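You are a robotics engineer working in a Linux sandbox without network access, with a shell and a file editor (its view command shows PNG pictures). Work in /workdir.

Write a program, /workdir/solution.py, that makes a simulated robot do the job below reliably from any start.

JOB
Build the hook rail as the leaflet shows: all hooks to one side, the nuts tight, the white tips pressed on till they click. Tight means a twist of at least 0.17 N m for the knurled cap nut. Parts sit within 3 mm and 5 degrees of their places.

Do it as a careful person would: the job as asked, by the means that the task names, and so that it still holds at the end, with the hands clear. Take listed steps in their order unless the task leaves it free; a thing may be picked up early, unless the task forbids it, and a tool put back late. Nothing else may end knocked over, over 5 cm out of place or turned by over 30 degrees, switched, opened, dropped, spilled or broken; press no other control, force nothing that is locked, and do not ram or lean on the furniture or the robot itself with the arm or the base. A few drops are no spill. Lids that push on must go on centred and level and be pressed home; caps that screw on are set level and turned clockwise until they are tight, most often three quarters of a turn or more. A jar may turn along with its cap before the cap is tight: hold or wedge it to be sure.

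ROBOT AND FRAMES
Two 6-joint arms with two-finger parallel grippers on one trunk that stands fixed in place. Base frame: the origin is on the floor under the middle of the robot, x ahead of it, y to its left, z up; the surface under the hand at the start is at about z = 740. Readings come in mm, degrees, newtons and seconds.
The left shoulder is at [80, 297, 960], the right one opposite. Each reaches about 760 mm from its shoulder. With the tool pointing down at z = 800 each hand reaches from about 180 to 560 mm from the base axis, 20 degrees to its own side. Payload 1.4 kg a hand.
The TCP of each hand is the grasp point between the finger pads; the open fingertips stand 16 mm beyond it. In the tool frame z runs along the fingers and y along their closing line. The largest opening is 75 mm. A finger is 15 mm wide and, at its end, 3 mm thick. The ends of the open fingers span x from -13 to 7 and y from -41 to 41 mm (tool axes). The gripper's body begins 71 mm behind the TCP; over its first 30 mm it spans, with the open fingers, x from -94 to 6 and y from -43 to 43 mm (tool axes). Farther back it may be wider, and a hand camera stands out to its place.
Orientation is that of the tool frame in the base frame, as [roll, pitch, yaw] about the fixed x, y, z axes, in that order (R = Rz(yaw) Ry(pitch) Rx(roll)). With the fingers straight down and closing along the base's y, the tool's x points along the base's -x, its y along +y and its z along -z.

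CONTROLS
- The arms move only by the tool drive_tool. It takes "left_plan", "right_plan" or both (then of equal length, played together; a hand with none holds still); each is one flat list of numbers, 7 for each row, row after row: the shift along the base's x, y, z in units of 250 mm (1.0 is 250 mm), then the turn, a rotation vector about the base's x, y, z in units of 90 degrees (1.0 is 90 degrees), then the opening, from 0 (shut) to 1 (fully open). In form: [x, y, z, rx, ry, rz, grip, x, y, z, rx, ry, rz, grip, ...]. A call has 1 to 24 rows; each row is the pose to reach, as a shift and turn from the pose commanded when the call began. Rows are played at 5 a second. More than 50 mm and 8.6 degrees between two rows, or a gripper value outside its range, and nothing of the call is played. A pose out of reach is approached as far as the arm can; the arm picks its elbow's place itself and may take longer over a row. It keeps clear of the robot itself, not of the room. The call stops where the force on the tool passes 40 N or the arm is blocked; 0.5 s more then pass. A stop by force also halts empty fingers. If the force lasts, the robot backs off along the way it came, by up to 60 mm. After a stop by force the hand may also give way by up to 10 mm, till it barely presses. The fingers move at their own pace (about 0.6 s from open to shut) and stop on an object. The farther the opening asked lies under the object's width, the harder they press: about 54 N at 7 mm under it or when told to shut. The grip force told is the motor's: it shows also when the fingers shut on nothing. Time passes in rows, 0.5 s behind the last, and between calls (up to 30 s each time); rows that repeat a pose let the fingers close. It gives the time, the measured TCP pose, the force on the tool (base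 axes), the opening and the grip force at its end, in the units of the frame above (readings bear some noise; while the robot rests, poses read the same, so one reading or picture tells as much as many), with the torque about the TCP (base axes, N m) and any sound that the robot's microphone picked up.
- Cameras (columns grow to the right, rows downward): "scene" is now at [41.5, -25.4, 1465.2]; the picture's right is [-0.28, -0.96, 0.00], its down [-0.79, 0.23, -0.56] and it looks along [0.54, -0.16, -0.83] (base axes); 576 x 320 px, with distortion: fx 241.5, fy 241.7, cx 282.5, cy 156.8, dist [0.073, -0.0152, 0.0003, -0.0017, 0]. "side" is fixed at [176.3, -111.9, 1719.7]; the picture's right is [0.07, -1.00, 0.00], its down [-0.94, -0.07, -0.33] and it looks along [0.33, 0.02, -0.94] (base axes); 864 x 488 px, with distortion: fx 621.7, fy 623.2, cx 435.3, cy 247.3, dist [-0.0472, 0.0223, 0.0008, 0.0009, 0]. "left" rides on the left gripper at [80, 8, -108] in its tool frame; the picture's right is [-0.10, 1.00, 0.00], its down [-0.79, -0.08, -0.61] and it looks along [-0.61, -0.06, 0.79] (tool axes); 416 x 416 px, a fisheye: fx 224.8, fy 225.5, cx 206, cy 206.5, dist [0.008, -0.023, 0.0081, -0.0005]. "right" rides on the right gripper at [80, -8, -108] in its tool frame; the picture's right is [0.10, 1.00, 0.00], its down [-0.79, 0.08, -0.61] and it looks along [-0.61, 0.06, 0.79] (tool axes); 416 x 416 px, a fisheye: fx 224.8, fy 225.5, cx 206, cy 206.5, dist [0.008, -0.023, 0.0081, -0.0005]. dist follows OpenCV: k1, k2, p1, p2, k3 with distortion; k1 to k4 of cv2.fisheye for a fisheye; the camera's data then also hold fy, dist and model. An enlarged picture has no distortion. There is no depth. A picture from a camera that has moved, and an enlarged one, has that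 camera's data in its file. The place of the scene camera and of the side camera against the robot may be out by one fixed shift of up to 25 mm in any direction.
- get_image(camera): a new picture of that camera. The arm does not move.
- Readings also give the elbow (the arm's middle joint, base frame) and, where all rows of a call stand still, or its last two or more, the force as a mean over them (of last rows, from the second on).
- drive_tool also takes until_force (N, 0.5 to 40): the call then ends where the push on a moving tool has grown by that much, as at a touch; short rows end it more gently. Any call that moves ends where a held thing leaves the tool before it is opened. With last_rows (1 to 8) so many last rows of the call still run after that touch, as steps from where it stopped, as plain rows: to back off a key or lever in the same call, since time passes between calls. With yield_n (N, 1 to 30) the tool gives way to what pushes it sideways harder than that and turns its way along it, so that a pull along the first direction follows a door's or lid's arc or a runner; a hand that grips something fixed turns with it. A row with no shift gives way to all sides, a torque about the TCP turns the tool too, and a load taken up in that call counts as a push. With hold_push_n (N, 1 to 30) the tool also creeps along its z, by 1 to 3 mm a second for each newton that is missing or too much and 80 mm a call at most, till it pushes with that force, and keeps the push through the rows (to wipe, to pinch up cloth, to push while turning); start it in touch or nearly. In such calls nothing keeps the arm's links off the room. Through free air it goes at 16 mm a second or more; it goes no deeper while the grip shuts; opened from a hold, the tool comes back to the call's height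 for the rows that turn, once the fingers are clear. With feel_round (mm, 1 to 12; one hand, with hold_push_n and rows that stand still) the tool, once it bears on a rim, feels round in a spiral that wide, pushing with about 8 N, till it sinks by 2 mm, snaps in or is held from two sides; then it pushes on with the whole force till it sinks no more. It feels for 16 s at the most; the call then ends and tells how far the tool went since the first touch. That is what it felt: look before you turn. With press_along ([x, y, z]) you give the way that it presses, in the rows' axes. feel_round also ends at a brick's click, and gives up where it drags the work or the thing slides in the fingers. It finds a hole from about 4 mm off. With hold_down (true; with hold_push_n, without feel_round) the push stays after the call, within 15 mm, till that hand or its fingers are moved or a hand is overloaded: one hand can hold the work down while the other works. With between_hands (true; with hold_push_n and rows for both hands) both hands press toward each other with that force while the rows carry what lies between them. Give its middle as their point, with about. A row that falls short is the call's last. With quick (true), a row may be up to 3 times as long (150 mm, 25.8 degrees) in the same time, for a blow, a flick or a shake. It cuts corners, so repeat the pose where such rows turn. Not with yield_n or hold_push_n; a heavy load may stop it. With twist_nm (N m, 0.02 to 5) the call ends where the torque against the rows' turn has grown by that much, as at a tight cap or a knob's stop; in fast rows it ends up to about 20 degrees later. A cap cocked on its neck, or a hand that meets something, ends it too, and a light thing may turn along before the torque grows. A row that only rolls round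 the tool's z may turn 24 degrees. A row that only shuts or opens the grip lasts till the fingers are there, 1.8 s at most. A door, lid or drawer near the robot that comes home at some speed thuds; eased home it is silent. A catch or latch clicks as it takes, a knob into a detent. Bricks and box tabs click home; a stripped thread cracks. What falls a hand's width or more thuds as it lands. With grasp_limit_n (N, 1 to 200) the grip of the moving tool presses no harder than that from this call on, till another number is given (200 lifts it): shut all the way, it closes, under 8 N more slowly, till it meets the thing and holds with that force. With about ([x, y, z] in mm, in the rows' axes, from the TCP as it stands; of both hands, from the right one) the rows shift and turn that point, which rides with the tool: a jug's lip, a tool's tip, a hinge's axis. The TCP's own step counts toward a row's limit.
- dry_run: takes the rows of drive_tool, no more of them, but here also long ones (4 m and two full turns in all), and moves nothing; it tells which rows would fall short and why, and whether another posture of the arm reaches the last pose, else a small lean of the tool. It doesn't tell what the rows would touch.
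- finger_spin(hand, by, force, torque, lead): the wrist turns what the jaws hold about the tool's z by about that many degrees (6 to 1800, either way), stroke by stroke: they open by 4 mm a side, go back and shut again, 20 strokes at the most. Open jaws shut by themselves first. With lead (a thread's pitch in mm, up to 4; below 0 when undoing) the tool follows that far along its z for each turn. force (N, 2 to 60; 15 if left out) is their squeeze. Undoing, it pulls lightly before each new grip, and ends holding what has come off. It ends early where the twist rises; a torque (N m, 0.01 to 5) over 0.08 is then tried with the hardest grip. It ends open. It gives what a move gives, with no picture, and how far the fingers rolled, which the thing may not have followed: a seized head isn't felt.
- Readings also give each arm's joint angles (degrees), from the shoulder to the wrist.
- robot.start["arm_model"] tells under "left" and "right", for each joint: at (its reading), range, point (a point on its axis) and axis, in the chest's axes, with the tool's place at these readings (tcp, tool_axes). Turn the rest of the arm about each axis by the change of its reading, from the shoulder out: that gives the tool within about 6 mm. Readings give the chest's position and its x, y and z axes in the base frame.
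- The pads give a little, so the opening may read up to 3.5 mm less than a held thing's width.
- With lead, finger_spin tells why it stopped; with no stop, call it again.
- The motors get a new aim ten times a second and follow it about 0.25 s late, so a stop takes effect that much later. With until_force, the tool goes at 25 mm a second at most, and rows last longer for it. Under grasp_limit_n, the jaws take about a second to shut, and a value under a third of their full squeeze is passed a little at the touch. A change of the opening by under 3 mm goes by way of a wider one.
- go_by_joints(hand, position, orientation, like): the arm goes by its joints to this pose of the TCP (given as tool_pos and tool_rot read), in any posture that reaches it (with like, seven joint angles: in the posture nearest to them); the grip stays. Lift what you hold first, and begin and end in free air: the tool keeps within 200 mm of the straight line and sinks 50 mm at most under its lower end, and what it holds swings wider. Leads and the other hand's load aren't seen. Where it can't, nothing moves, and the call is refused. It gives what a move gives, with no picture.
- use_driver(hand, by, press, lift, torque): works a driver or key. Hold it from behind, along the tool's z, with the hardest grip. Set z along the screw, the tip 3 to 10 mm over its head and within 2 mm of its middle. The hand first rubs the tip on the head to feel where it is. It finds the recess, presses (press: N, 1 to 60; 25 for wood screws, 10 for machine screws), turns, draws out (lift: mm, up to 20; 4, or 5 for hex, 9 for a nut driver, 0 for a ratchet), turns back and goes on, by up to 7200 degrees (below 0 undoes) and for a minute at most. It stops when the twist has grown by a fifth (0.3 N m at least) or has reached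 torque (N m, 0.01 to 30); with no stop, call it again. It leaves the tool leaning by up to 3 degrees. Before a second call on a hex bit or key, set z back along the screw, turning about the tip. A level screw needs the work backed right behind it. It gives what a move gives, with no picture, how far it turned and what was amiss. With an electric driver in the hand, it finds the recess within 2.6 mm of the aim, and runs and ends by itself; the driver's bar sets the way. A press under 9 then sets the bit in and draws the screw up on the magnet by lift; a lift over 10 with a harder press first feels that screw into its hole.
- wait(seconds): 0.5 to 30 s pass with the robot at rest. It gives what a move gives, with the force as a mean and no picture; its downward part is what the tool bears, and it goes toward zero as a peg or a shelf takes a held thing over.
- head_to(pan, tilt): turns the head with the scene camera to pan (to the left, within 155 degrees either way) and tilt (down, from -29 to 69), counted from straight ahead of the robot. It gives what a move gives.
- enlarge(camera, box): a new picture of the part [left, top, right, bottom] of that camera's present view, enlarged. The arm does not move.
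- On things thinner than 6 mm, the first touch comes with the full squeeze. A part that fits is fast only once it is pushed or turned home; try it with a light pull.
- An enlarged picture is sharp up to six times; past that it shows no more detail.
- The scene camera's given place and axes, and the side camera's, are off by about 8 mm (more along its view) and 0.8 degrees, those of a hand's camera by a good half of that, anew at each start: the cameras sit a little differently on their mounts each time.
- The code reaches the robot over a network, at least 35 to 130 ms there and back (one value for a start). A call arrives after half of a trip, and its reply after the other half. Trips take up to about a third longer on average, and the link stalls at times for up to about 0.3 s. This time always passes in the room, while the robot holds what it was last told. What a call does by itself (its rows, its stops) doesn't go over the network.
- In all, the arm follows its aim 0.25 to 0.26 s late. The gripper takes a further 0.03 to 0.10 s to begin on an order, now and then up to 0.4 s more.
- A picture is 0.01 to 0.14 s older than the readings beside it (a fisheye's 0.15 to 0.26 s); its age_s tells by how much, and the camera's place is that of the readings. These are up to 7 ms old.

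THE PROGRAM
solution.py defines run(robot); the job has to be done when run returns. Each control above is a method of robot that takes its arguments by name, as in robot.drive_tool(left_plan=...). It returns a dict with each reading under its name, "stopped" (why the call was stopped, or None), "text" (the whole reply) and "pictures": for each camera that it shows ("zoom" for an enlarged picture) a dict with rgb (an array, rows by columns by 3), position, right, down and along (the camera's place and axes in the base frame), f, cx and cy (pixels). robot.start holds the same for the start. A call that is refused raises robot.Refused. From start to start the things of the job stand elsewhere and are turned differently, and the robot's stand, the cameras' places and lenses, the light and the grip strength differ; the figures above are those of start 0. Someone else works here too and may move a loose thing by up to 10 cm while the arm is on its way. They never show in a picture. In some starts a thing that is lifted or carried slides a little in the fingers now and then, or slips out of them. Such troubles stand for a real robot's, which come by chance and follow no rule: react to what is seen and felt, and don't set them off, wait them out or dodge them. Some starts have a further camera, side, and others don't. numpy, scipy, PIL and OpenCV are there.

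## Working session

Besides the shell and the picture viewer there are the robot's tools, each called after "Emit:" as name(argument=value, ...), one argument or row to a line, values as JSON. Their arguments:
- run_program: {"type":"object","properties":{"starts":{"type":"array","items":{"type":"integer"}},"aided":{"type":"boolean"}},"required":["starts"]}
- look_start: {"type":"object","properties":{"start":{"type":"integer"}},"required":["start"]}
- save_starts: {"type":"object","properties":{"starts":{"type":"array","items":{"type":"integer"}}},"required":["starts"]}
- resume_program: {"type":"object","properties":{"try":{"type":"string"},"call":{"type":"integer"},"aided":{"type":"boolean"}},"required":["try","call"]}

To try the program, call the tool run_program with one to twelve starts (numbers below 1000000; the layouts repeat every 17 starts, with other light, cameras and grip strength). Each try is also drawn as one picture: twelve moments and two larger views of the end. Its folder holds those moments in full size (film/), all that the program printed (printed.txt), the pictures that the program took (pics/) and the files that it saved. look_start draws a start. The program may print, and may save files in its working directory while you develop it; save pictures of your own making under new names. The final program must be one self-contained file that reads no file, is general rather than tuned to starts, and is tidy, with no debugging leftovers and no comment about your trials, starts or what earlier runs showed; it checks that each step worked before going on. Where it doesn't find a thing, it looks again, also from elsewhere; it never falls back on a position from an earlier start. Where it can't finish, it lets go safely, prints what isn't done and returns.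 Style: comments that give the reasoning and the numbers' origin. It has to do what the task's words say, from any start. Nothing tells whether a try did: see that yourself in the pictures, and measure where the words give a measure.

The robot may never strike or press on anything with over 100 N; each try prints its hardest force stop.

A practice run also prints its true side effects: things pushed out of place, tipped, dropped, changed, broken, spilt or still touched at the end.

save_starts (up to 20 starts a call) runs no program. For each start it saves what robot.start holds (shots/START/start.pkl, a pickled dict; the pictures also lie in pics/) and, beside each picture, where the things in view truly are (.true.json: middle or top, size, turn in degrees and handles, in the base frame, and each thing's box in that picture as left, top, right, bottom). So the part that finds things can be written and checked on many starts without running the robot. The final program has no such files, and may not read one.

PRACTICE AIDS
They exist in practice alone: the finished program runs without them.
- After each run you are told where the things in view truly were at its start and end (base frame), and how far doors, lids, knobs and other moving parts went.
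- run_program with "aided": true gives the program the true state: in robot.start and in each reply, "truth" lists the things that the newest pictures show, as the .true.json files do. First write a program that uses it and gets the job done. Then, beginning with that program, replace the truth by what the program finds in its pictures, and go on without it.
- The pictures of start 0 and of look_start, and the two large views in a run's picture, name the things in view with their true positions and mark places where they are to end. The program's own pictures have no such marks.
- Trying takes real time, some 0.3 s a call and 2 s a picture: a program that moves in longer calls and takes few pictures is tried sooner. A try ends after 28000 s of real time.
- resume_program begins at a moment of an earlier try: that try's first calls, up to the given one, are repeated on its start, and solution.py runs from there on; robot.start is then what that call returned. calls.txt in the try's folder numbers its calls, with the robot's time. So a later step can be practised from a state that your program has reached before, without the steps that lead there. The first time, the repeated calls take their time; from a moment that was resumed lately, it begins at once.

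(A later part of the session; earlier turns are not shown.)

```bash
cd /workdir && cat src/30_survey.py src/40_arm.py
```

```text
# ---------------------------------------------------------------- the survey

# The stretch of table that either arm can reach, in tiles that the head camera enlarges.
TILE_XS = ((120, 360), (340, 580), (560, 820))
TILE_YS = ((-700, -310), (-340, 50), (20, 410))
MAP_GRAIN = 0.7          # mm to a pixel of the map, about what the tiles resolve
MAP_CORNER = np.array([TILE_XS[-1][1], TILE_YS[-1][1], TABLE])
BAR_LIES = TABLE + 14    # on its two blocks


def warmth(rgb):
    """Red over blue: 0.5 to 0.8 on the table's wood in any light, near 0 on the parts."""
    return np.log((rgb[..., 0] + 8.0) / (rgb[..., 2] + 8.0))


def patches(mask, least):
    """The mask's connected patches of at least that many square mm, as pixel lists."""
    count, labels, stats, _ = cv2.connectedComponentsWithStats(mask.astype(np.uint8))
    return [np.argwhere(labels[y:y + h, x:x + w] == i)[:, ::-1] + (x, y)
            for i, (x, y, w, h, area) in enumerate(stats) if i and area * MAP_GRAIN ** 2 >= least]


def morph(mask, operation, size):
    disc = cv2.getStructuringElement(cv2.MORPH_ELLIPSE, (int(size / MAP_GRAIN) | 1,) * 2)
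    return cv2.morphologyEx(mask.astype(np.uint8), operation, disc) > 0


class Survey:
    """Pictures taken from one place, joined into a map that looks straight down."""

    def __init__(self, tiles):
        eye = tiles[0].pos
        x, y = np.meshgrid(np.arange(MAP_CORNER[0], TILE_XS[0][0], -MAP_GRAIN),
                           np.arange(MAP_CORNER[1], TILE_YS[0][0], -MAP_GRAIN), indexing="ij")
        ground = np.stack([x, y, np.full(x.shape, TABLE)], -1)
        rgb, best = np.zeros(ground.shape, np.float32), np.zeros(x.shape)
        for tile in tiles:
            px = tile.pixels(ground).astype(np.float32)
            inside = np.minimum(px, tile.size - 1 - px).min(-1) * tile.shows(px)
            # Each picture has an exposure of its own; its wood is brought to one level.
            wood = tile.rgb[warmth(tile.rgb) > 0.35]
            gain = 130 / np.median(wood[:, 1]) if len(wood) > 2000 else 1.0
            rgb[inside > best] = gain * cv2.remap(tile.rgb, px, None, cv2.INTER_LINEAR)[inside > best]
            best = np.maximum(best, inside)
        self.view = View(dict(rgb=rgb, position=eye, right=[0, -1, 0], down=[-1, 0, 0], along=[0, 0, -1],
                              f=(eye[2] - TABLE) / MAP_GRAIN, cx=(MAP_CORNER[1] - eye[1]) / MAP_GRAIN,
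                              cy=(MAP_CORNER[0] - eye[0]) / MAP_GRAIN))
        soft = cv2.GaussianBlur(rgb, (0, 0), 1.0)
        warm = warmth(soft)
        self.grey = warm < 0.6 * np.median(warm[warm > 0.35])
        # Brightness as a share of the wood's nearby, which evens out the shadows.
        around = lambda a: cv2.blur((a * ~self.grey).astype(np.float32), (120, 120)) + 1e-3 * a.mean()
        self.light = soft[..., 1] / (around(soft[..., 1]) / around(np.ones(x.shape)))

    def ground(self, px, height):
        """The points at this height that these pixels show."""
        offset = (np.asarray(px, float) - self.view.centre) / self.view.focal * (self.view.pos[2] - height)
        return np.concatenate([self.view.pos[:2] - offset[..., ::-1], 0 * offset[..., :1] + height], -1)

    def strip(self, kind, width, height):
        """The plate or the bar: a black strip, 340 mm long and about this wide."""
        for patch in patches(morph(self.grey & (self.light < 0.95), cv2.MORPH_OPEN, 7), 0.6 * 340 * width):
            points = self.ground(patch, height + 4)
            _, _, (along, across, _) = np.linalg.svd(points - points.mean(0), full_matrices=False)
            sizes = np.sqrt(12) * (points @ np.c_[along, across]).std(0)
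            if abs(sizes[0] - 340) < 30 and abs(sizes[1] - width) < 12:
                guess = Thing(kind, points.mean(0) - 4 * UP, turn(2, wrap(heading(across), 180)))
                view = self.view.crop(guess.world(STUD_PLACES), 100)
                # Its length tells how far away it is: the camera's height may be 30 mm off.
                px = self.view.pixels(guess.pos)
                trials = [search(view, guess.at(self.ground(px, height + rise)), 5, step=3)
                          for rise in range(-36, 37, 6)]
                return refine([view], max(trials, key=lambda trial: trial.match), [3, 3, 6, 0, 0, 1], step=2)
        return None

    def leaflet(self):
        """The leaflet on its stand, from the straight foot of the large white patch."""
        for patch in patches(morph(self.grey & (self.light > 1.05), cv2.MORPH_OPEN, 10), 8000):
            lowest = np.zeros(self.view.size[0])
            np.maximum.at(lowest, patch[:, 0], patch[:, 1])
            foot = self.ground(np.c_[np.arange(len(lowest)), lowest][lowest > 20], TABLE)
            lines = [(angle, foot @ flat(angle)) for angle in np.arange(-25.0, 25.0, 0.5)]
            angle, ahead = max(lines, key=lambda line: (line[1] < line[1].min() + 5).sum())
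            ends = (foot @ flat(angle + 90))[ahead < ahead.min() + 5]
            if np.ptp(ends) > 250 and ahead.min() > 400:
                # It is 425 mm wide and 270 mm high, and its top leans back by 150 mm.
                wedge = Hull([(x, y, z) for x, z in ((0, 0), (145, 270), (170, 270), (170, 0))
                              for y in (ends.min() - 3, ends.max() + 3)])
                return Thing("leaflet", flat(angle) * ahead.min() + UP * TABLE, turn(2, angle), [wedge])
        return None

    def stand(self):
        """The robot's own board, 65 to 140 mm over the table's near edge, and the posts of
        arms and head on it. It reaches no farther than where the wood begins to show."""
        columns = self.view.pixels(np.array([(200, y, TABLE) for y in range(-400, 200, 20)]))[:, 0].astype(int)
        rows = len(self.grey) - 5 - np.argmin(self.grey[-5::-1, columns], 0)
        front = min(np.median(self.ground(np.c_[columns, rows], 880)[:, 0]), 190)
        posts = [Lathe([(65, 880), (65, 1100)], (x, y, 0)) for x, y in ((60, 300), (60, -300), (-30, 0))]
        return Thing("stand", (0, 0, 0), solids=[block((-150, front + 2), (-470, 470), (802, 885))] + posts)

    def parts(self, known):
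        """The small parts on the table, leaving out what these known things show."""
        # The parts are under 26 mm wide; plate, bar, leaflet and the room are wider.
        wide = morph(morph(morph(self.grey, cv2.MORPH_CLOSE, 2), cv2.MORPH_OPEN, 27), cv2.MORPH_DILATE, 3)
        small = morph(self.grey & ~wide, cv2.MORPH_OPEN, 3)
        found = []
        for patch in patches(morph(small, cv2.MORPH_CLOSE, 4), 110):
            middle, area = patch.mean(0), len(patch) * MAP_GRAIN ** 2
            length, breadth = 4 * MAP_GRAIN * np.linalg.svd(patch - middle, compute_uv=False) / np.sqrt(len(patch))
            ray = np.array([self.ground(middle, TABLE + height) for height in range(0, 80, 4)])
            if breadth < 8 or length > 110 or any(thing.gap(ray).min() < 8 for thing in known):
                continue
            # What stands out from the wood is a part's top: black on a spacer, about as
            # bright as the wood on a chrome nut, and half as bright again on a tip.
            light = np.percentile(self.light[patch[:, 1], patch[:, 0]], 75)
            kinds = (["hook"] if length > 42 and area > 550 else ["spacer"] if light < 0.55
                     else ["tip"] if light > 1.45 else ["nut"] if light < 1.1 else ["nut", "tip"])
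            fits = [self.part(kind, middle) for kind in kinds]
            found.append(max(fits, key=lambda fit: fit.match + (light - 1.3) * (fit.kind == "tip")))
            found[-1].light = light
        return found

    def part(self, kind, middle):
        guess = Thing(kind, self.ground(middle, TABLE + 12) - 12 * UP)
        hook = kind == "hook"
        view = self.view.crop(guess.pos, 130 if hook else 60)
        rough = search(view, guess, 22 if hook else 8, turns=range(0, 360, 5) if hook else (0,))
        return refine([view], rough, [2, 2, 0, 0, 0, 4 * hook])

    def room(self):
        wood = ~morph(self.grey, cv2.MORPH_OPEN, 27) & self.view.rgb.any(-1)
        return cv2.distanceTransform(np.pad(wood, 1).astype(np.uint8), cv2.DIST_L2, 3)[1:-1, 1:-1] * MAP_GRAIN

    def bare(self, points):
        """For each point on the table, how many mm of bare wood lie all round it."""
        px = np.clip(np.round(self.view.pixels(points)).astype(int), 0, self.view.size - 1)
        return self.room[px[..., 1], px[..., 0]]

    def follow(self, plate, cover):
        """The plate, with these parts on it, near where it was."""
        view = self.view.crop(plate.skin, 220)
        rough = search(view, plate.at(plate.pos * [1, 1, 0] + TABLE * UP), 110, range(-12, 13, 2), 2.0, 4.0, cover)
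        return refine([view], rough, [3, 3, 0, 0, 0, 1], step=2)

# ---------------------------------------------------------------- one arm

class Setback(Exception):
    """A step did not work out; the caller looks again and retries."""


# What the readings get wrong, and by about how much (one standard deviation): six joint
# offsets, a shift of the base against the head camera's survey, a turn of the camera
# about the TCP, and the sag of shoulder, elbow and wrist at full lever.
ERROR_SIZES = np.array([0.7, 1, 1, 3, 2.5, 2.5] + [20, 20, 8] + [0.5] * 3 + [0.7, 0.5, 0.5])
FULL_OPENING = 75.0
ROWS, ROW_SHIFT, ROW_TURN = 24, 49.0, 8.55      # what drive_tool takes, with a little to spare


def joint_errors(q, errors):
    levers = np.sin(np.radians(np.cumsum(q[..., 1:4], -1)))
    extra = np.zeros(q.shape) + errors[:6]
    extra[..., 1:4] += levers * errors[12:15]
    return extra


class Arm:
    """Moves one hand in true coordinates; the calibration turns them into readings."""

    def __init__(self, robot, side):
        self.robot, self.side = robot, side
        model = robot.start["arm_model"][side]
        self.base = np.array([*model["point"][0][:2], model["point"][1][2]]) + robot.start["chest position"]
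        self.errors = np.zeros(len(ERROR_SIZES))
        self.note(robot.start)
        self.aim = self.read
        self.opening = FULL_OPENING
        self.lens = View(robot.start["pictures"][side])
        pos, axes = self.read
        self.mount = self.told_mount = (self.lens.pos - pos) @ axes, axes.T @ self.lens.axes
        self.sightings, self.touches = [], []
        self.load = self.hold = None              # the part in the hand, in tool axes, and its Grip

    # -- readings and calibration

    def note(self, reply):
        self.reply = reply
        get = lambda name: reply[self.side + "_" + name]
        self.read = np.array(get("tool_pos")), Rotation.from_euler("xyz", get("tool_rot"), degrees=True).as_matrix()
        self.width, self.force, self.moment = get("width"), np.array(get("wrist_force")), np.array(get("moment"))

    def true_pose(self, q, errors):
        pos, axes = forward(q + joint_errors(q, errors))
        return pos + self.base + errors[6:9], axes

    def camera_pose(self, pos, axes, errors):
        axes = axes @ from_rotvec(errors[9:12])
        return pos + axes @ self.mount[0], axes @ self.mount[1]

    def joints(self, pos, axes):
        """The joint readings that put the hand truly there."""
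        q = inverse(pos - self.base - self.errors[6:9], axes)
        return q - joint_errors(q, self.errors)

    def slack(self, pos, axes):
        """Degrees to the nearest joint limit. The elbow counts half, since the last
        degrees before it is stretched out add next to no reach."""
        q = self.joints(pos, axes)
        room = np.minimum(q - JOINT_LOW, JOINT_HIGH - q)
        return (room * [1, 1, 0.5, 1, 1, 1]).min(-1)

    def to_reading(self, pos, axes):
        q = self.joints(pos, axes)
        q[..., 2] = np.maximum(q[..., 2], FOREARM_KINK + 3)      # out of reach: the nearest posture
        (read, read_axes), (true, true_axes) = forward(q), self.true_pose(q, self.errors)
        return pos + read + self.base - true, read_axes @ np.swapaxes(true_axes, -1, -2) @ axes

    def to_true(self, pos, axes):
        return self.true_pose(inverse(pos - self.base, axes), self.errors)

    @property
    def pose(self):
        return self.to_true(*self.read)

    @property
    def goal(self):
        return self.to_true(*self.aim)

    # -- motion

    def play(self, poses, opening=None, **options):
        """Drive through these true poses, a row each; tells why the call stopped."""
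        if opening is not None:
            self.opening = float(np.clip(opening, 0, FULL_OPENING))
        way, longer = [self.aim], 3 if options.get("quick") else 1
        for end in zip(*self.to_reading(np.array([p for p, _ in poses]), np.array([a for _, a in poses]))):
            way += between(way[-1], end, ROW_SHIFT * longer, ROW_TURN * longer)
        for first in range(0, len(way) - 1, ROWS):
            pos, axes = (np.array(column) for column in zip(*way[first:first + ROWS + 1]))
            rows = np.c_[(pos[1:] - pos[0]) / 250, to_rotvec(axes[1:] @ axes[0].T) / 90,
                         np.full(len(pos) - 1, self.opening / FULL_OPENING)]
            self.note(self.robot.drive_tool(**{self.side + "_plan": rows.ravel().tolist()}, **options))
            self.aim, stopped = (pos[-1], axes[-1]), self.reply["stopped"]
            if stopped:
                # After a touch the aim stays on the rows' line; after other stops it is the reading.
                along = np.linspace(pos[:-1], pos[1:], 20, axis=1).reshape(-1, 3)
                nearest = norm(along - self.read[0]).argmin()
                self.aim = (along[nearest], axes[nearest // 20 + 1]) if "row's line" in stopped else self.read
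                if "asked" not in stopped: log("STOP", self.side, stopped, self.pose[0], self.force)
                return stopped
        return None

    def line(self, pos, axes=None, step=30.0, origin=None):
        """Poses along the straight way to there, from the present aim if no origin is given."""
        origin = origin or self.goal
        return between(origin, (pos, origin[1] if axes is None else axes), step, 7.0)

    def arc(self, origin, target, step=35.0):
        """Poses that swing round the pan axis: reach and roll then change evenly,
        so that no joint meets its end between two poses that are in reach."""
        ends = []
        for pos, axes in (origin, target):
            yaw, roll, pitch = Rotation.from_matrix(axes @ DOWN).as_euler("ZXY", degrees=True)
            bearing = heading(pos - self.base)
            ends.append([bearing, norm((pos - self.base)[:2]), pos[2], wrap(yaw - bearing), -pitch, roll])
        start, change = np.array(ends[0]), np.subtract(ends[1], ends[0])
        length = norm(change[:3] * [np.radians(max(ends[0][1], ends[1][1])), 1, 1])
        swing = norm(np.array([change[0] + change[3], change[4], change[5]]))
        count = int(np.ceil(max(length / step, swing / 7.0))) + 2
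        speed = np.minimum(np.minimum(np.arange(count), np.arange(count)[::-1]) * 0.4 + 0.35, 1.0)
        bearing, out, z, yaw, tilt, roll = (start + np.outer(np.cumsum(speed) / speed.sum(), change)).T
        points = self.base * [1, 1, 0] + flat(bearing) * out[:, None] + UP * z[:, None]
        return list(zip(points, attitude(bearing + yaw, tilt, roll)))

    def move(self, pos, axes=None, step=30.0, **options):
        return self.play(self.line(pos, axes, step), **options)

    def settle(self, pos, axes):
        """Come to rest there. Friction and gear play leave the hand up to 2 mm behind,
        half of it unseen by the readings; a dying spiral leaves it within 0.4 mm."""
        spiral = [(pos + flat(120.0 * k) * 4.5 * 0.79 ** k, turn(2, (-0.79) ** k) @ axes) for k in range(10)]
        if self.play(self.line(pos, axes) + spiral + [(pos, axes)]):
            raise Setback("the %s hand was stopped on its way" % self.side)
        # What is left is partly chance, and partly sag or a wrong idea of the robot's aim.
        miss, swing = self.read[0] - self.aim[0], to_rotvec(self.read[1] @ self.aim[1].T)
        share = 0.3 if norm(miss) < 3 and norm(swing) < 1 else 0.9
        self.aim = self.aim[0] + share * miss, from_rotvec(share * swing) @ self.aim[1]
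        log("  settle", miss, swing)

    def lower(self, depth, force=5):
        """Straight down by at most `depth`, until something is touched."""
        return self.move(self.goal[0] - depth * UP, step=4.0, until_force=force)

    def grip(self, opening, **options):
        self.play([self.goal], opening=opening, **options)

    # -- its camera

    def place(self, view):
        """Give a hand camera's picture the true pose of its camera."""
        if view.joints is None:
            axes = view.axes @ self.told_mount[1].T
            view.joints = inverse(view.pos - axes @ self.told_mount[0] - self.base, axes)
        view.tool = self.true_pose(view.joints, self.errors)
        view.pos, view.axes = self.camera_pose(*view.tool, self.errors)
        return view

    def wide_view(self):
        return self.place(View(self.robot.get_image(camera=self.side)["pictures"][self.side]))

    def close_view(self, points, margin):
        """An enlarged picture of these points and that many mm around them."""
        self.lens.pos, self.lens.axes = self.camera_pose(*self.pose, self.errors)
        around = margin * np.array([[1, 0, 0], [-1, 0, 0], [0, 1, 0], [0, -1, 0]]) @ self.lens.axes.T
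        box = self.lens.box((np.atleast_2d(points)[:, None] + around).reshape(-1, 3), self.lens.size[0] / 6)
        return self.place(View(self.robot.enlarge(camera=self.side, box=box)["pictures"]["zoom"]))

    def fingers_in(self, view):
        return Thing("fingers", *view.tool, fingers(self.width, 80))

    def sees(self, point, cover=()):
        """Whether the point is in the camera's field, with neither hand nor these things before it."""
        self.lens.pos, self.lens.axes = self.camera_pose(*self.pose, self.errors)
        ray = np.linspace(point, self.lens.pos, 80)
        hand = Thing("fingers", *self.pose, fingers(self.width, 87) + [block((-94, 6), (-43, 43), (-101, -71))])
        return (self.lens.shows(self.lens.pixels(point), 18)
                and all(thing.gap(ray).min() > 5 for thing in [hand, *cover]))

    def find_fingers(self):
        """The camera sits up to 10 mm off its told place; the open fingertips tell the true one."""
        ends = np.array([[7, -40, 6], [7, 40, 6]])
        view = self.close_view(self.pose[0] + ends @ self.pose[1].T, 22)
        guess = Thing("fingers", *view.tool, fingers(FULL_OPENING, 22))
        nearer = unit(view.pos - guess.pos)
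        found = max((search(view, guess.at(guess.pos + mm * nearer), 14, grain=0.5, level=False)
                     for mm in range(-12, 13, 3)), key=lambda trial: trial.match)
        found = refine([view], found, [4, 4, 4, 0.4, 0.4, 0.4], prior=guess)
        log("fingers", self.side, (found.pos - guess.pos) @ guess.axes, found.match)
        views = [self.close_view(found.world(end), 20) for end in ends]
        found = refine(views, found, [4, 4, 4, 0.4, 0.4, 0.4], prior=guess)
        log("fingers", self.side, (found.pos - guess.pos) @ guess.axes, to_rotvec(guess.axes.T @ found.axes), found.match)
        show(views[0], [found], "fingers")
        show(views[1], [found], "fingers")
        if found.match > 0.3:
            self.mount = (view.pos - found.pos) @ found.axes, found.axes.T @ view.axes
        return found.match > 0.3

    def sight(self, view, point, spot, doubt):
        """Remember that the view shows this spot of the plate at that point, to within `doubt` degrees."""
        self.sightings.append((view.joints, (point - view.pos) @ view.axes, spot, doubt))

    def touch_table(self):
        """Feel for the table with the fingertips, from 12 mm over it."""
        if self.lower(24):
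            self.touches.append(inverse(self.read[0] - self.base, self.read[1]))
        log("table", self.pose[0], self.force)
        self.move(self.goal[0] + 30 * UP)

    def calibrate(self, plate, play):
        """Find the errors with which all sightings agree, and the plate's pose, which may
        differ by about `play` mm from the given one. A single picture tells a direction
        well and a distance badly, hence the twentyfold doubt along the line of sight."""
        joints, seen, spots, doubts = (np.array(column) for column in zip(*self.sightings))
        rays, count = unit(seen), len(ERROR_SIZES)
        moved = lambda x: plate.at(plate.pos + play * x[:3] * [1, 1, 0.2], turn(2, play / 5 * x[3]) @ plate.axes)

        def misses(x):
            errors = x[:count] * ERROR_SIZES
            pos, axes = self.camera_pose(*self.true_pose(joints, errors), errors)
            miss = np.einsum("ni,nij->nj", moved(x[count:]).world(spots) - pos, axes) - seen
            miss = (miss - 0.95 * (miss * rays).sum(1)[:, None] * rays) / (np.radians(doubts) * norm(seen))[:, None]
            pos, axes = self.true_pose(np.reshape(self.touches, (-1, 6)), errors)
            over_table = pos[:, 2] + (axes[:, 2] @ PAD.T).min(1) - TABLE
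            return np.r_[(miss / (1 + (norm(miss)[:, None] / 3) ** 2) ** 0.25).ravel(), over_table / 0.5, x]

        fit = least_squares(misses, np.r_[self.errors / ERROR_SIZES, np.zeros(4)])
        self.errors = fit.x[:count] * ERROR_SIZES
        self.fit = fit
        return moved(fit.x[count:])

    # -- room for the hand

    @functools.cache
    def shape(self, opening):
        """The hand's solids in tool axes, from the task's figures and side views of it."""
        roots = [Hull([(x, side * (opening / 2 + y), FINGERTIP - back)
                       for back, far, thick in ((25, -27, 7.5), (70, -75, 22), (87, -94, 22))
                       for x in (7, far) for y in (0, thick)]) for side in (-1, 1)]
        corners = np.array([(x, y, z) for x in (-14, 14) for y in (-14, 14) for z in (-26, 2)])
        camera = Hull(corners @ self.told_mount[1].T + self.told_mount[0])
        strut, body = block((-20, 80), (-15, 15), (-125, -111)), block((-94, 8), (-45, 45), (-101, -71))
        return fingers(opening, 25) + roots + [camera, strut, body, block((-76, -12), (-32, 32), (-200, -101))]

    def clearance(self, poses, opening, things, load=None):
        """The least gap in mm that hand and load leave to these things at these poses."""
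        pos, axes = np.array([p for p, _ in poses]), np.array([a for _, a in poses])
        hand = Thing("hand", (0, 0, 0), solids=self.shape(opening))
        points = np.concatenate([solid.corners for solid in hand.solids] + ([load.skin] if load else []))
        points = pos[:, None] + points @ axes.transpose(0, 2, 1)
        # The motor of the wrist's yaw stands 100 mm forward of the wrist and doesn't roll with the hand.
        q = self.joints(pos, axes)
        forward_axis = (turn(2, q[:, 0]) @ turn(1, q[:, 1:4].sum(1) - 180))[:, :, 0]
        motor = pos - axes @ WRIST_TO_TCP + 75 * forward_axis
        gaps = [1e3]
        for thing in things:
            if thing.gap(pos).min() > 300:
                continue
            skin = thing.skin[None] - pos[:, None]
            near = (skin @ axes)[norm(skin) < 230]
            gaps += [thing.gap(points).min(), thing.gap(motor).min() - 42, hand.gap(near).min(initial=1e3)]
        return min(gaps)
```

```bash
cd /workdir && cat src/50_plan.py src/60_job.py
```

```text
# ---------------------------------------------------------------- choosing a grip

# Where a part is held: its width between the pads, and how far over its foot the
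# fingertips end (on a hook's hub just over the saddle, on the bar a little under it).
HOLDS = dict(spacer=(20, 3), nut=(22, 5), tip=(15, 3), hook=(20, 8.5), prong=(7, 24), bar=(30, -3))
ROUND = ("spacer", "nut", "tip")
SIDE_ROOM = 7.0                      # between an open finger and the part
TILTS = (0, 5, 10, -10, 15, 20, -20, 25, 30, -30, 35, 40, -40, 44, 48, -48, 52)
HOVER = 45.0                         # how far a hand draws back from its work


class Grip:
    """The tool's pose in a part's frame. Tilting the hand about its closing line adds up
    to 200 mm of reach and leaves the pads flat on the part's upright sides."""

    def __init__(self, hold, tilt, turned=0.0, roll=0.0):
        self.hold, self.tilt, self.turned, self.roll = hold, tilt, turned, roll
        self.width, low = HOLDS[hold]
        self.opening = self.width + 2 * SIDE_ROOM
        self.axes = attitude(turned, tilt, roll)
        # The pad's lowest 4 mm go over the part's middle; beside that they would squeeze it out.
        # A tilted pad ends in a corner, and that fits into the notch in a hook's saddle.
        pad = PAD @ self.axes.T
        lowest, deeper = pad[:, 2].min(), 0.06 * abs(tilt) * (hold == "hook")
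        middle = pad[pad[:, 2] < lowest + 4].mean(0) * [1, 1, 0]
        self.pos = PRONG * (hold == "prong") - middle + UP * (low - deeper - lowest)
        self.cost = (2 * abs(tilt) + 4 * abs(roll) + 60 * (hold == "prong")
                     + 0.4 * abs(wrap(turned, 180)) * (hold == "hook"))

    def on(self, part):
        return part.world(self.pos), part.axes @ self.axes


def grips(kind, tilts=TILTS, prong=False):
    if kind == "hook":       # the fingers have to pass either side of its arm
        found = [Grip(kind, tilt, side + askew) for tilt in tilts for side in (0, 180)
                 for askew in (0, -15, 15, -30, 30)]
        found += [Grip("prong", tilt, turned) for tilt in tilts for turned in range(0, 360, 20) if prong]
    elif kind == "bar":      # across its middle, where it hangs level
        found = [Grip(kind, tilt, turned, roll) for tilt in range(-30, 21, 5) for turned in (-90, 90)
                 for roll in (0, -4, 4, -8, 8, -12, 12, -16, 16)]
    else:
        found = [Grip(kind, tilt) for tilt in tilts]
    return sorted(found, key=lambda grip: grip.cost)


def drawn_back(pose, distance):
    """Straight up, and a little back for a tilted hand, which has less reach higher up."""
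    pos, axes = pose
    return pos + distance * (UP - 0.3 * axes[..., 2] * [1, 1, 0]), axes


class Workplace:
    """Where everything is, and how a hand gets about between it."""

    def __init__(self):
        self.plate = self.leaflet = self.stand = self.map = None
        self.loose = []          # parts on the table, the bar among them
        self.fitted = []         # parts on the rail
        self.blocks = []

    def on_plate(self, thing):
        return thing.carried_by(self.plate.pos, self.plate.axes)

    def move_plate(self, plate):
        own = [part.seen_from(self.plate.pos, self.plate.axes) for part in self.fitted]
        self.plate = plate
        self.fitted = [self.on_plate(part) for part in own]

    def wanted(self, kind):
        """How many parts of this kind the rail still lacks."""
        return (1 if kind == "bar" else len(STUD_PLACES)) - sum(part.kind == kind for part in self.fitted)

    def things(self, but=None):
        things = [self.plate, self.leaflet, self.stand] + self.fitted + self.loose + self.blocks
        return [thing for thing in things if thing is not None and thing is not but]

    def has_room(self, arm, grip, place, but):
        """Whether the open hand fits round a part at that place, and on its way in."""
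        pose, things = grip.on(place), self.things(but)
        if place.kind == "hook":
            things.append(Thing("rest", place.pos, place.axes, place.solids[:2] if grip.hold == "hook"
                                else place.solids[2:]))
        poses = [drawn_back(pose, distance) for distance in (0, 15, HOVER)]
        camera_low = (pose[0] + pose[1] @ arm.told_mount[0])[2] - 18
        return camera_low > TABLE + 8 and arm.clearance(poses, grip.opening, things) > 2.5

    def best_place(self, arm, grip, places, but, limit=np.inf):
        """Of these (cost, place) pairs the cheapest that this grip can serve, with its cost.
        A round part is given the yaw that suits the hand."""
        swings = np.arange(-180, 180, 10) if places[0][1].kind in ROUND else np.zeros(1)
        extra = np.repeat([cost for cost, _ in places], len(swings))
        pos = np.repeat([place.pos for _, place in places], len(swings), 0)
        yaws = np.add.outer([place.yaw for _, place in places], swings).ravel()
        pose = pos + turn(2, yaws) @ grip.pos, turn(2, yaws) @ grip.axes
        slack = np.minimum(arm.slack(*pose), arm.slack(*drawn_back(pose, HOVER)))
        costs = extra + 0.1 * np.abs(wrap(yaws + grip.turned - heading(pos - arm.base))) + 150 / np.maximum(slack, 1)
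        for i in np.argsort(costs):
            if slack[i] > 5 and costs[i] < limit:
                place = places[0][1].at(pos[i], turn(2, yaws[i]))
                if self.has_room(arm, grip, place, but):
                    return costs[i], place
        return np.inf, None

    def transfer(self, arm, part, targets, choices):
        """The best of these grips with which the arm can move the part to one of the
        (cost, place) targets: the grip and the part's poses before and after, or None."""
        best_cost, best = np.inf, None
        for grip in choices:
            if grip.cost >= best_cost or not targets:
                break
            taking, start = self.best_place(arm, grip, [(grip.cost, part)], part, best_cost)
            if start:
                leaving, end = self.best_place(arm, grip, targets, part, best_cost - taking)
                if end:
                    best_cost, best = taking + leaving, (grip, start, end)
        return best

    def open_table(self, but=None):
        """Points all over the table, and how much room there is round each."""
        x, y = np.meshgrid(np.arange(260.0, 640, 20), np.arange(-560.0, 400, 20))
        points = np.c_[x.ravel(), y.ravel(), np.full(x.size, TABLE)]
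        gaps = [thing.gap(points + 5 * UP) for thing in self.things(but)]
        return points, np.min([self.map.bare(points) + 10] + gaps, 0)

    def free_spots(self, part, right):
        """(cost, place) pairs on the table from which the right hand can take the part
        upright. The more room the better, and a hook is wanted as it will sit."""
        points, room = self.open_table(but=part)
        others = self.things(but=part)
        reach = norm((points - right.base)[:, :2])
        costs = np.maximum(70 - room, 0) + 0.15 * np.maximum(np.abs(reach - 350) - 50, 0)
        costs += 0.03 * (norm(points - part.pos) + norm(points - self.plate.pos))
        spots = []
        for i in np.argsort(costs):
            if room[i] > 32 and 230 < reach[i] < 480 and all(norm(points[i] - spot.pos) > 45 for _, spot in spots):
                for swing in range(-180, 180, 20) if part.kind == "hook" else (0,):
                    spot = part.at(points[i], turn(2, self.plate.yaw + 180 + swing))
                    if (min(thing.gap(spot.skin).min() for thing in others) > 15
                            and self.map.bare(spot.skin * [1, 1, 0] + TABLE * UP).min() > 12):
                        spots.append((costs[i] + abs(swing), spot))
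        return spots

    def route(self, arm, target):
        """Poses from the hand's aim to the target: up, clear of the board, across and down."""
        def in_the_open(pose, height, pull):
            pos, axes = drawn_back(pose, max(height - pose[0][2], 0))
            inward = unit((arm.base - pos) * [1, 1, 0])
            above = next((pos + mm * inward for mm in range(0, 200, 10) if arm.slack(pos + mm * inward, axes) > 4), pos)
            pos = above + inward * min(pull, max(norm((above - arm.base)[:2]) - 380, 0))
            near_board = abs(pos[1]) < 520 and pos[2] < 1000
            return (above, axes), (np.r_[max(pos[0], 300), pos[1:]] if near_board else pos, axes)

        things, routes = self.things(), []
        for height, pull in ((TABLE + 115, 0), (TABLE + 115, 70), (TABLE + 170, 70), (TABLE + 170, 200), (1020, 200)):
            corners = [arm.goal, *in_the_open(arm.goal, height, pull), *in_the_open(target, height, pull)[::-1], target]
            poses = []
            for leg, (origin, end) in enumerate(zip(corners, corners[1:])):
                if leg == 2:
                    poses += arm.arc(origin, end)
                elif norm(end[0] - origin[0]) > 1:
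                    poses += arm.line(*end, step=25.0, origin=origin)
            slack = min(arm.slack(*pose) for pose in poses)
            routes.append((min(arm.clearance(poses[:-1], arm.opening, things, arm.load), 10 + 10 * slack), poses))
            if routes[-1][0] > 10:
                break
        return max(routes, key=lambda route: route[0])[1]


# ---------------------------------------------------------------- finding and fetching

# Hand poses for the calibration: stud, yaw against the arm's own direction, tilt, and the
# TCP's height over the stud. They differ in each wrist joint, to tell the errors apart.
TEST_POSES = dict(right=[(2, 0, 0, 90), (3, 0, 0, 35), (3, 70, 5, 45), (2, -60, 5, 45), (1, 0, 30, 40),
                         (0, 0, 22, 35), (2, 0, -10, 40)],
                  left=[(0, 0, 15, 110), (0, 35, 25, 50), (0, -20, 35, 40)])
# Where the fingertips feel for the table: bearing and distance from the arm's base, and tilt.
TOUCH_SPOTS = dict(right=[(45, 430, 0), (20, 230, 0), (-30, 400, 0), (-15, 570, 35)],
                   left=[(-15, 430, 0), (-35, 280, 0), (-5, 550, 35)])
TRAIL = 1.3                  # how far over its aim a hand ends that comes down
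STUD_SPOT = 50.0 * UP        # in the stud's bright thread, which is what a fit goes by


class Hands(Workplace):
    """Finds things with the cameras, takes them up and sets them down."""

    def __init__(self, robot):
        super().__init__()
        self.robot = robot
        self.right, self.left = Arm(robot, "right"), Arm(robot, "left")
        self.head_error = None

    def travel(self, arm, target, opening=None):
        if arm.play(self.route(arm, target), opening=opening):
            raise Setback("the %s hand was stopped on its way" % arm.side)

    def park(self, arm):
        """Out to its own side, clear of the other arm and of the head camera's view."""
        outward = 85.0 * np.sign(arm.base[1])
        target = arm.base * [1, 1, 0] + flat(outward) * 260 + UP * 1020, attitude(outward)
        if norm(arm.goal[0] - target[0]) > 60:
            arm.play(self.route(arm, target) if self.plate else arm.arc(arm.goal, target))

    def survey(self):
        """Map the table with the head camera."""
        self.park(self.left)
        self.park(self.right)
        self.robot.head_to(pan=-12, tilt=60)          # the middle of the tiles
        lens = View(self.robot.get_image(camera="scene")["pictures"]["scene"])
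        boxes = [lens.box(np.array([(x, y, z) for x in xs for y in ys for z in (TABLE, TABLE + 20)]), 96)
                 for xs in TILE_XS for ys in TILE_YS]
        tiles = [View(self.robot.enlarge(camera="scene", box=box)["pictures"]["zoom"]) for box in boxes]
        if self.head_error is None:
            plate = Survey(tiles).strip("plate", 62, TABLE)
            if plate is None:
                raise Setback("the wall plate is not in sight")
            self.head_error = plate.pos[2] - TABLE
        for tile in tiles:
            tile.pos = tile.pos - UP * self.head_error
        self.map = Survey(tiles)
        level = lambda thing, height: thing.at(self.map.ground(self.map.view.pixels(thing.pos), height))
        if self.plate:
            found = self.map.follow(self.plate, self.fitted)
            log("follow", found.pos - self.plate.pos, found.yaw - self.plate.yaw, found.match)
            self.move_plate(found.at(np.r_[found.pos[:2], self.plate.pos[2]]))
        else:
            self.plate = level(self.map.strip("plate", 62, TABLE), TABLE)
            self.stand = self.map.stand()
        self.leaflet = self.map.leaflet() or self.leaflet
        bar = self.wanted("bar") and self.map.strip("bar", 33, BAR_LIES)
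        self.loose = [level(bar, BAR_LIES)] if bar else []
        if bar and not self.blocks:
            rest = [block((-26, 26), (y - 8, y + 8), (-14, 0)) for y in (-85, 85)] + [block((-9, 9), (-85, 85), (-14, -9))]
            self.blocks = [Thing("rest", self.loose[0].pos, bar.axes, rest)]
        self.loose += self.map.parts(self.things())
        # A nut that mirrors a lamp can pass for a tip; the numbers tell.
        tips = sorted((part for part in self.loose if part.kind == "tip"), key=lambda part: part.light)
        for part in tips[:max(len(tips) - self.wanted("tip"), 0)]:
            if sum(other.kind == "nut" for other in self.loose) < self.wanted("nut"):
                self.loose[self.loose.index(part)] = Thing("nut", part.pos)
        log("survey", self.right.reply["time_s"], " ".join("%s %.0f %.0f," % (p.kind, *p.pos[:2]) for p in sorted(self.loose, key=lambda p: p.kind)), self.plate.pos)
        show(self.map.view, self.things(but=self.stand), "map")

    def look(self, arm, thing, reach, spread, turns=(0,), but=None, level=True, cover=()):
        """Find the thing in an enlarged picture, within `reach` mm of where it is expected."""
        view = arm.close_view(thing.skin, reach + 4)
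        cover = [arm.fingers_in(view), *cover] + [other for other in self.things(but) if other.kind not in ("plate", "stand")
                                                  and other.gap(np.array([thing.pos, view.pos])).min() < 120]
        found = best_fit(view, thing, reach, spread, turns, cover, level)
        show(view, [found], thing.kind, cover)
        return found

    def calibrate(self, arm):
        """Look at the studs from several sides, and work out from that where the hand truly is."""
        play = 8.0 if arm is self.right else 0.5
        surveyed, arm.sightings, arm.touches = self.plate, [], []
        if arm is self.left:
            arm.errors[6:9] = self.right.errors[6:9]
        # The black fingertips show best against bare wood, which there is beside the plate.
        for bearing in (-25, -50, 0):
            pose = arm.base * [1, 1, 0] + flat(bearing) * 280 + UP * (TABLE + 170), attitude(bearing)
            self.travel(arm, pose, opening=FULL_OPENING)
            if arm.find_fingers():
                break
        for number, (index, yaw, tilt, height) in enumerate(TEST_POSES[arm.side]):
            pos = self.plate.world(STUD_PLACES[index]) + UP * (STUD_TOP + height)
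            outward = unit((pos - arm.base) * [1, 1, 0])
            axes = attitude(heading(outward) + yaw, tilt)
            poses = [(pos - mm * outward, axes) for mm in range(60 * (number == 0), 300, 10)]
            pose = next((pose for pose in poses if arm.slack(*pose) > 12
                         and arm.clearance([pose], FULL_OPENING, self.things()) > 15), None)
            if pose is None:
                continue
            self.travel(arm, pose, opening=FULL_OPENING)
            arm.settle(*pose)
            if number == 0:
                # The studs are all alike, so first the plate's ends have to tell which is which.
                view = arm.wide_view()
                rough = search(view, self.plate, 70, range(-6, 7, 2), grain=1.5, step=3, cover=[arm.fingers_in(view)])
                show(view, [rough], "plate")
                for spot in STUD_PLACES[[0, 3]] + STUD_SPOT:
                    arm.sight(view, rough.world(spot), spot, 1.5)
                self.move_plate(arm.calibrate(surveyed, play))
            for place in STUD_PLACES:
                stud = Thing("stud", self.plate.world(place))
                if arm.sees(stud.world(STUD_SPOT)):
                    found = self.look(arm, stud, 14, [3, 3, 1, 2, 2, 0])
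                    if found.match > 0.35:
                        arm.sight(found.view, found.world(STUD_SPOT), place + STUD_SPOT, 0.12)
            self.move_plate(arm.calibrate(surveyed, play))
        # The studs stand in one line and leave open how the table leans about it.
        points, room = self.open_table()
        for bearing, reach, tilt in TOUCH_SPOTS[arm.side]:
            costs = norm((points - arm.base - flat(bearing) * reach)[:, :2]) + 5 * np.maximum(50 - room, 0)
            for point in points[np.argsort(costs)[:30]]:
                pose = point + UP * (FINGERTIP + 12), attitude(heading(point - arm.base), tilt)
                if (arm.slack(*drawn_back(pose, 30)) > 5
                        and arm.clearance([(pose[0] - 12 * UP, pose[1])], 10, self.things()) > 20):
                    self.travel(arm, pose, opening=10)
                    arm.touch_table()
                    break
        self.move_plate(arm.calibrate(surveyed, play))
        log("cal", arm.errors, self.plate.pos, norm(arm.fit.fun[:3 * len(arm.sightings)].reshape(-1, 3)), arm.fit.fun[3 * len(arm.sightings):][:len(arm.touches)])

    def sight_part(self, arm, part, reach, spread, turns=0, **options):
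        """Like look, for any part; the bar is too long for one picture."""
        if part.kind == "bar":
            return self.look_along(arm, part, reach, spread[:5] + [1.0], **options)
        if part.kind == "hook":
            return self.look(arm, part, reach, spread[:5] + [3], range(-turns, turns + 1, 2), **options)
        return self.look(arm, part, reach, spread, **options)

    def look_along(self, arm, thing, reach, spread, but=None, level=True, cover=()):
        """Find the bar or the plate from pictures of each hole or stud in sight."""
        rise = STUD_SPOT if thing.kind == "plate" else 6 * UP
        spots = [spot for spot in thing.world(STUD_PLACES + rise) if arm.sees(spot, cover)]
        if not spots:
            return thing.at(thing.pos)
        views = [arm.close_view(spot, reach + 20) for spot in sorted(spots, key=lambda s: norm(s - arm.lens.pos))]
        cover = [arm.fingers_in(views[0]), *cover]
        rough = search(views[0], thing, reach, grain=0.5, cover=cover, level=level)
        # The nearest picture places one spot; the others turn the thing about that spot:
        # on the table about the upright, in the hand about the closing line.
        pivot = rough.pos + min(spots, key=lambda s: norm(s - arm.lens.pos)) - thing.pos
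        swings = from_rotvec(np.outer(np.arange(-6, 6.1, 0.5), UP / 2 if level else thing.axes[:, 0]))
        trials = [rough.at(pivot + swing @ (rough.pos - pivot), swing @ rough.axes) for swing in swings]
        if thing.kind == "bar" and len(views) > 1:
            rough = max(trials, key=lambda trial: sum(search(view, trial, 0.8, cover=cover, level=False).match
                                                      for view in views[1:]))
        found = refine(views, refine(views, rough, spread, cover=cover), spread, cover=cover, prior=thing)
        found.view = views[0]
        for view in views:
            show(view, [found], thing.kind, cover)
        return found

    def take(self, arm, grip, part, known):
        """Pick up the part, which the survey knows as `known`."""
        # Two looks from 45 mm apart tell how far away it is.
        pos, axes = drawn_back(grip.on(part), HOVER)
        sides = [(pos + mm * unit(axes[:, 1] * [1, 1, 0]), axes) for mm in (45, -45, 30, -30, 0)]
        first = next((pose for pose in sides if arm.slack(*pose) > 3 and arm.clearance(
            [pose, ((pos + pose[0]) / 2, axes)], grip.opening, self.things()) > 10), sides[-1])
        self.travel(arm, first, opening=grip.opening)
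        fits, height = [], part.pos[2]
        for reach, play, turns in ((18, 3, 10), (5, 2, 2)):
            if fits:
                arm.move(*drawn_back(grip.on(part), HOVER))
            arm.settle(*(drawn_back(grip.on(part), 24) if fits else first))
            fits.append(self.sight_part(arm, part, reach, [play, play, 1.5, 0, 0, 0], turns, but=known))
            was, part = part, fits[-1] if part.kind == "bar" else crossing(fits, height)
            log("look", part.kind, fits[-1].pos - was.pos, part.pos - was.pos, wrap(part.yaw - was.yaw), fits[-1].match)
            if fits[-1].match < 0.3:
                raise Setback("a %s is not where it was" % part.kind)
        pos, axes = grip.on(part)
        if arm.play(arm.line(pos + 12 * UP, axes, 6.0) + arm.line(pos - TRAIL * UP, axes, 4.0, (pos + 12 * UP, axes)),
                    until_force=12):
            if arm.pose[0][2] > pos[2] + 3.5:
                raise Setback("the fingers met something beside a %s" % part.kind)
            arm.move(arm.goal[0] + 2.5 * UP)
        arm.grip(0)
        log("shut", arm.width, arm.force, arm.pose[0] - pos)
        if abs(arm.width + PAD_GIVE - grip.width) > 3.2:
            raise Setback("the fingers missed a %s" % part.kind)
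        load = part.seen_from(*arm.pose)
        # The pads centre it between them.
        load.pos[1] -= load.world(PRONG * (grip.hold == "prong") + UP * (HOLDS[grip.hold][1] + 3))[1]
        arm.load, arm.hold = load.at(load.pos, grip.axes.T), grip
        self.loose.remove(known)
        arm.play(arm.line(pos + 12 * UP, step=5.0) + arm.line(*drawn_back((pos, axes), HOVER), 15.0, (pos + 12 * UP, axes)))
        self.check_load(arm)

    def check_load(self, arm):
        """Look how the load lies in the hand now; it may have slid."""
        load = arm.load
        if arm.width < 3:
            raise Setback("a %s has slipped out of the hand" % load.kind)
        found = self.sight_part(arm, load.carried_by(*arm.pose), 6, [1, 1, 1, 2, 2, 0], 6, level=False)
        new = found.seen_from(*found.view.tool)
        log("held", arm.width, new.pos - load.pos, to_rotvec(new.axes @ load.axes.T), found.match)
        if found.match < 0.3:
            raise Setback("a %s does not lie in the hand as it should" % load.kind)
        arm.load = new
        return found

    def release(self, arm, opening):
        arm.grip(opening)
        arm.load = None
        pos, axes = arm.goal
        arm.play(arm.line(pos + 22 * UP, step=8.0) + [drawn_back((pos, axes), HOVER)])

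    def set_down(self, arm, spot, look=True):
        self.travel(arm, drawn_back(holding(arm.load, spot), HOVER))
        if look:
            self.check_load(arm)
        pos, axes = holding(arm.load, spot)
        arm.move(pos + 8 * UP, axes, step=15.0)
        log("set down", bool(arm.lower(16)), arm.load.carried_by(*arm.pose).pos - spot.pos)
        left = arm.load.carried_by(*arm.pose)
        self.loose.append(left.at(np.r_[left.pos[:2], spot.pos[2]], turn(2, left.yaw)))
        self.release(arm, arm.hold.opening)
        return self.loose[-1]


def holding(load, place):
    """The hand's pose that brings its load to this place."""
    axes = place.axes @ load.axes.T
    return place.pos - axes @ load.pos, axes
```

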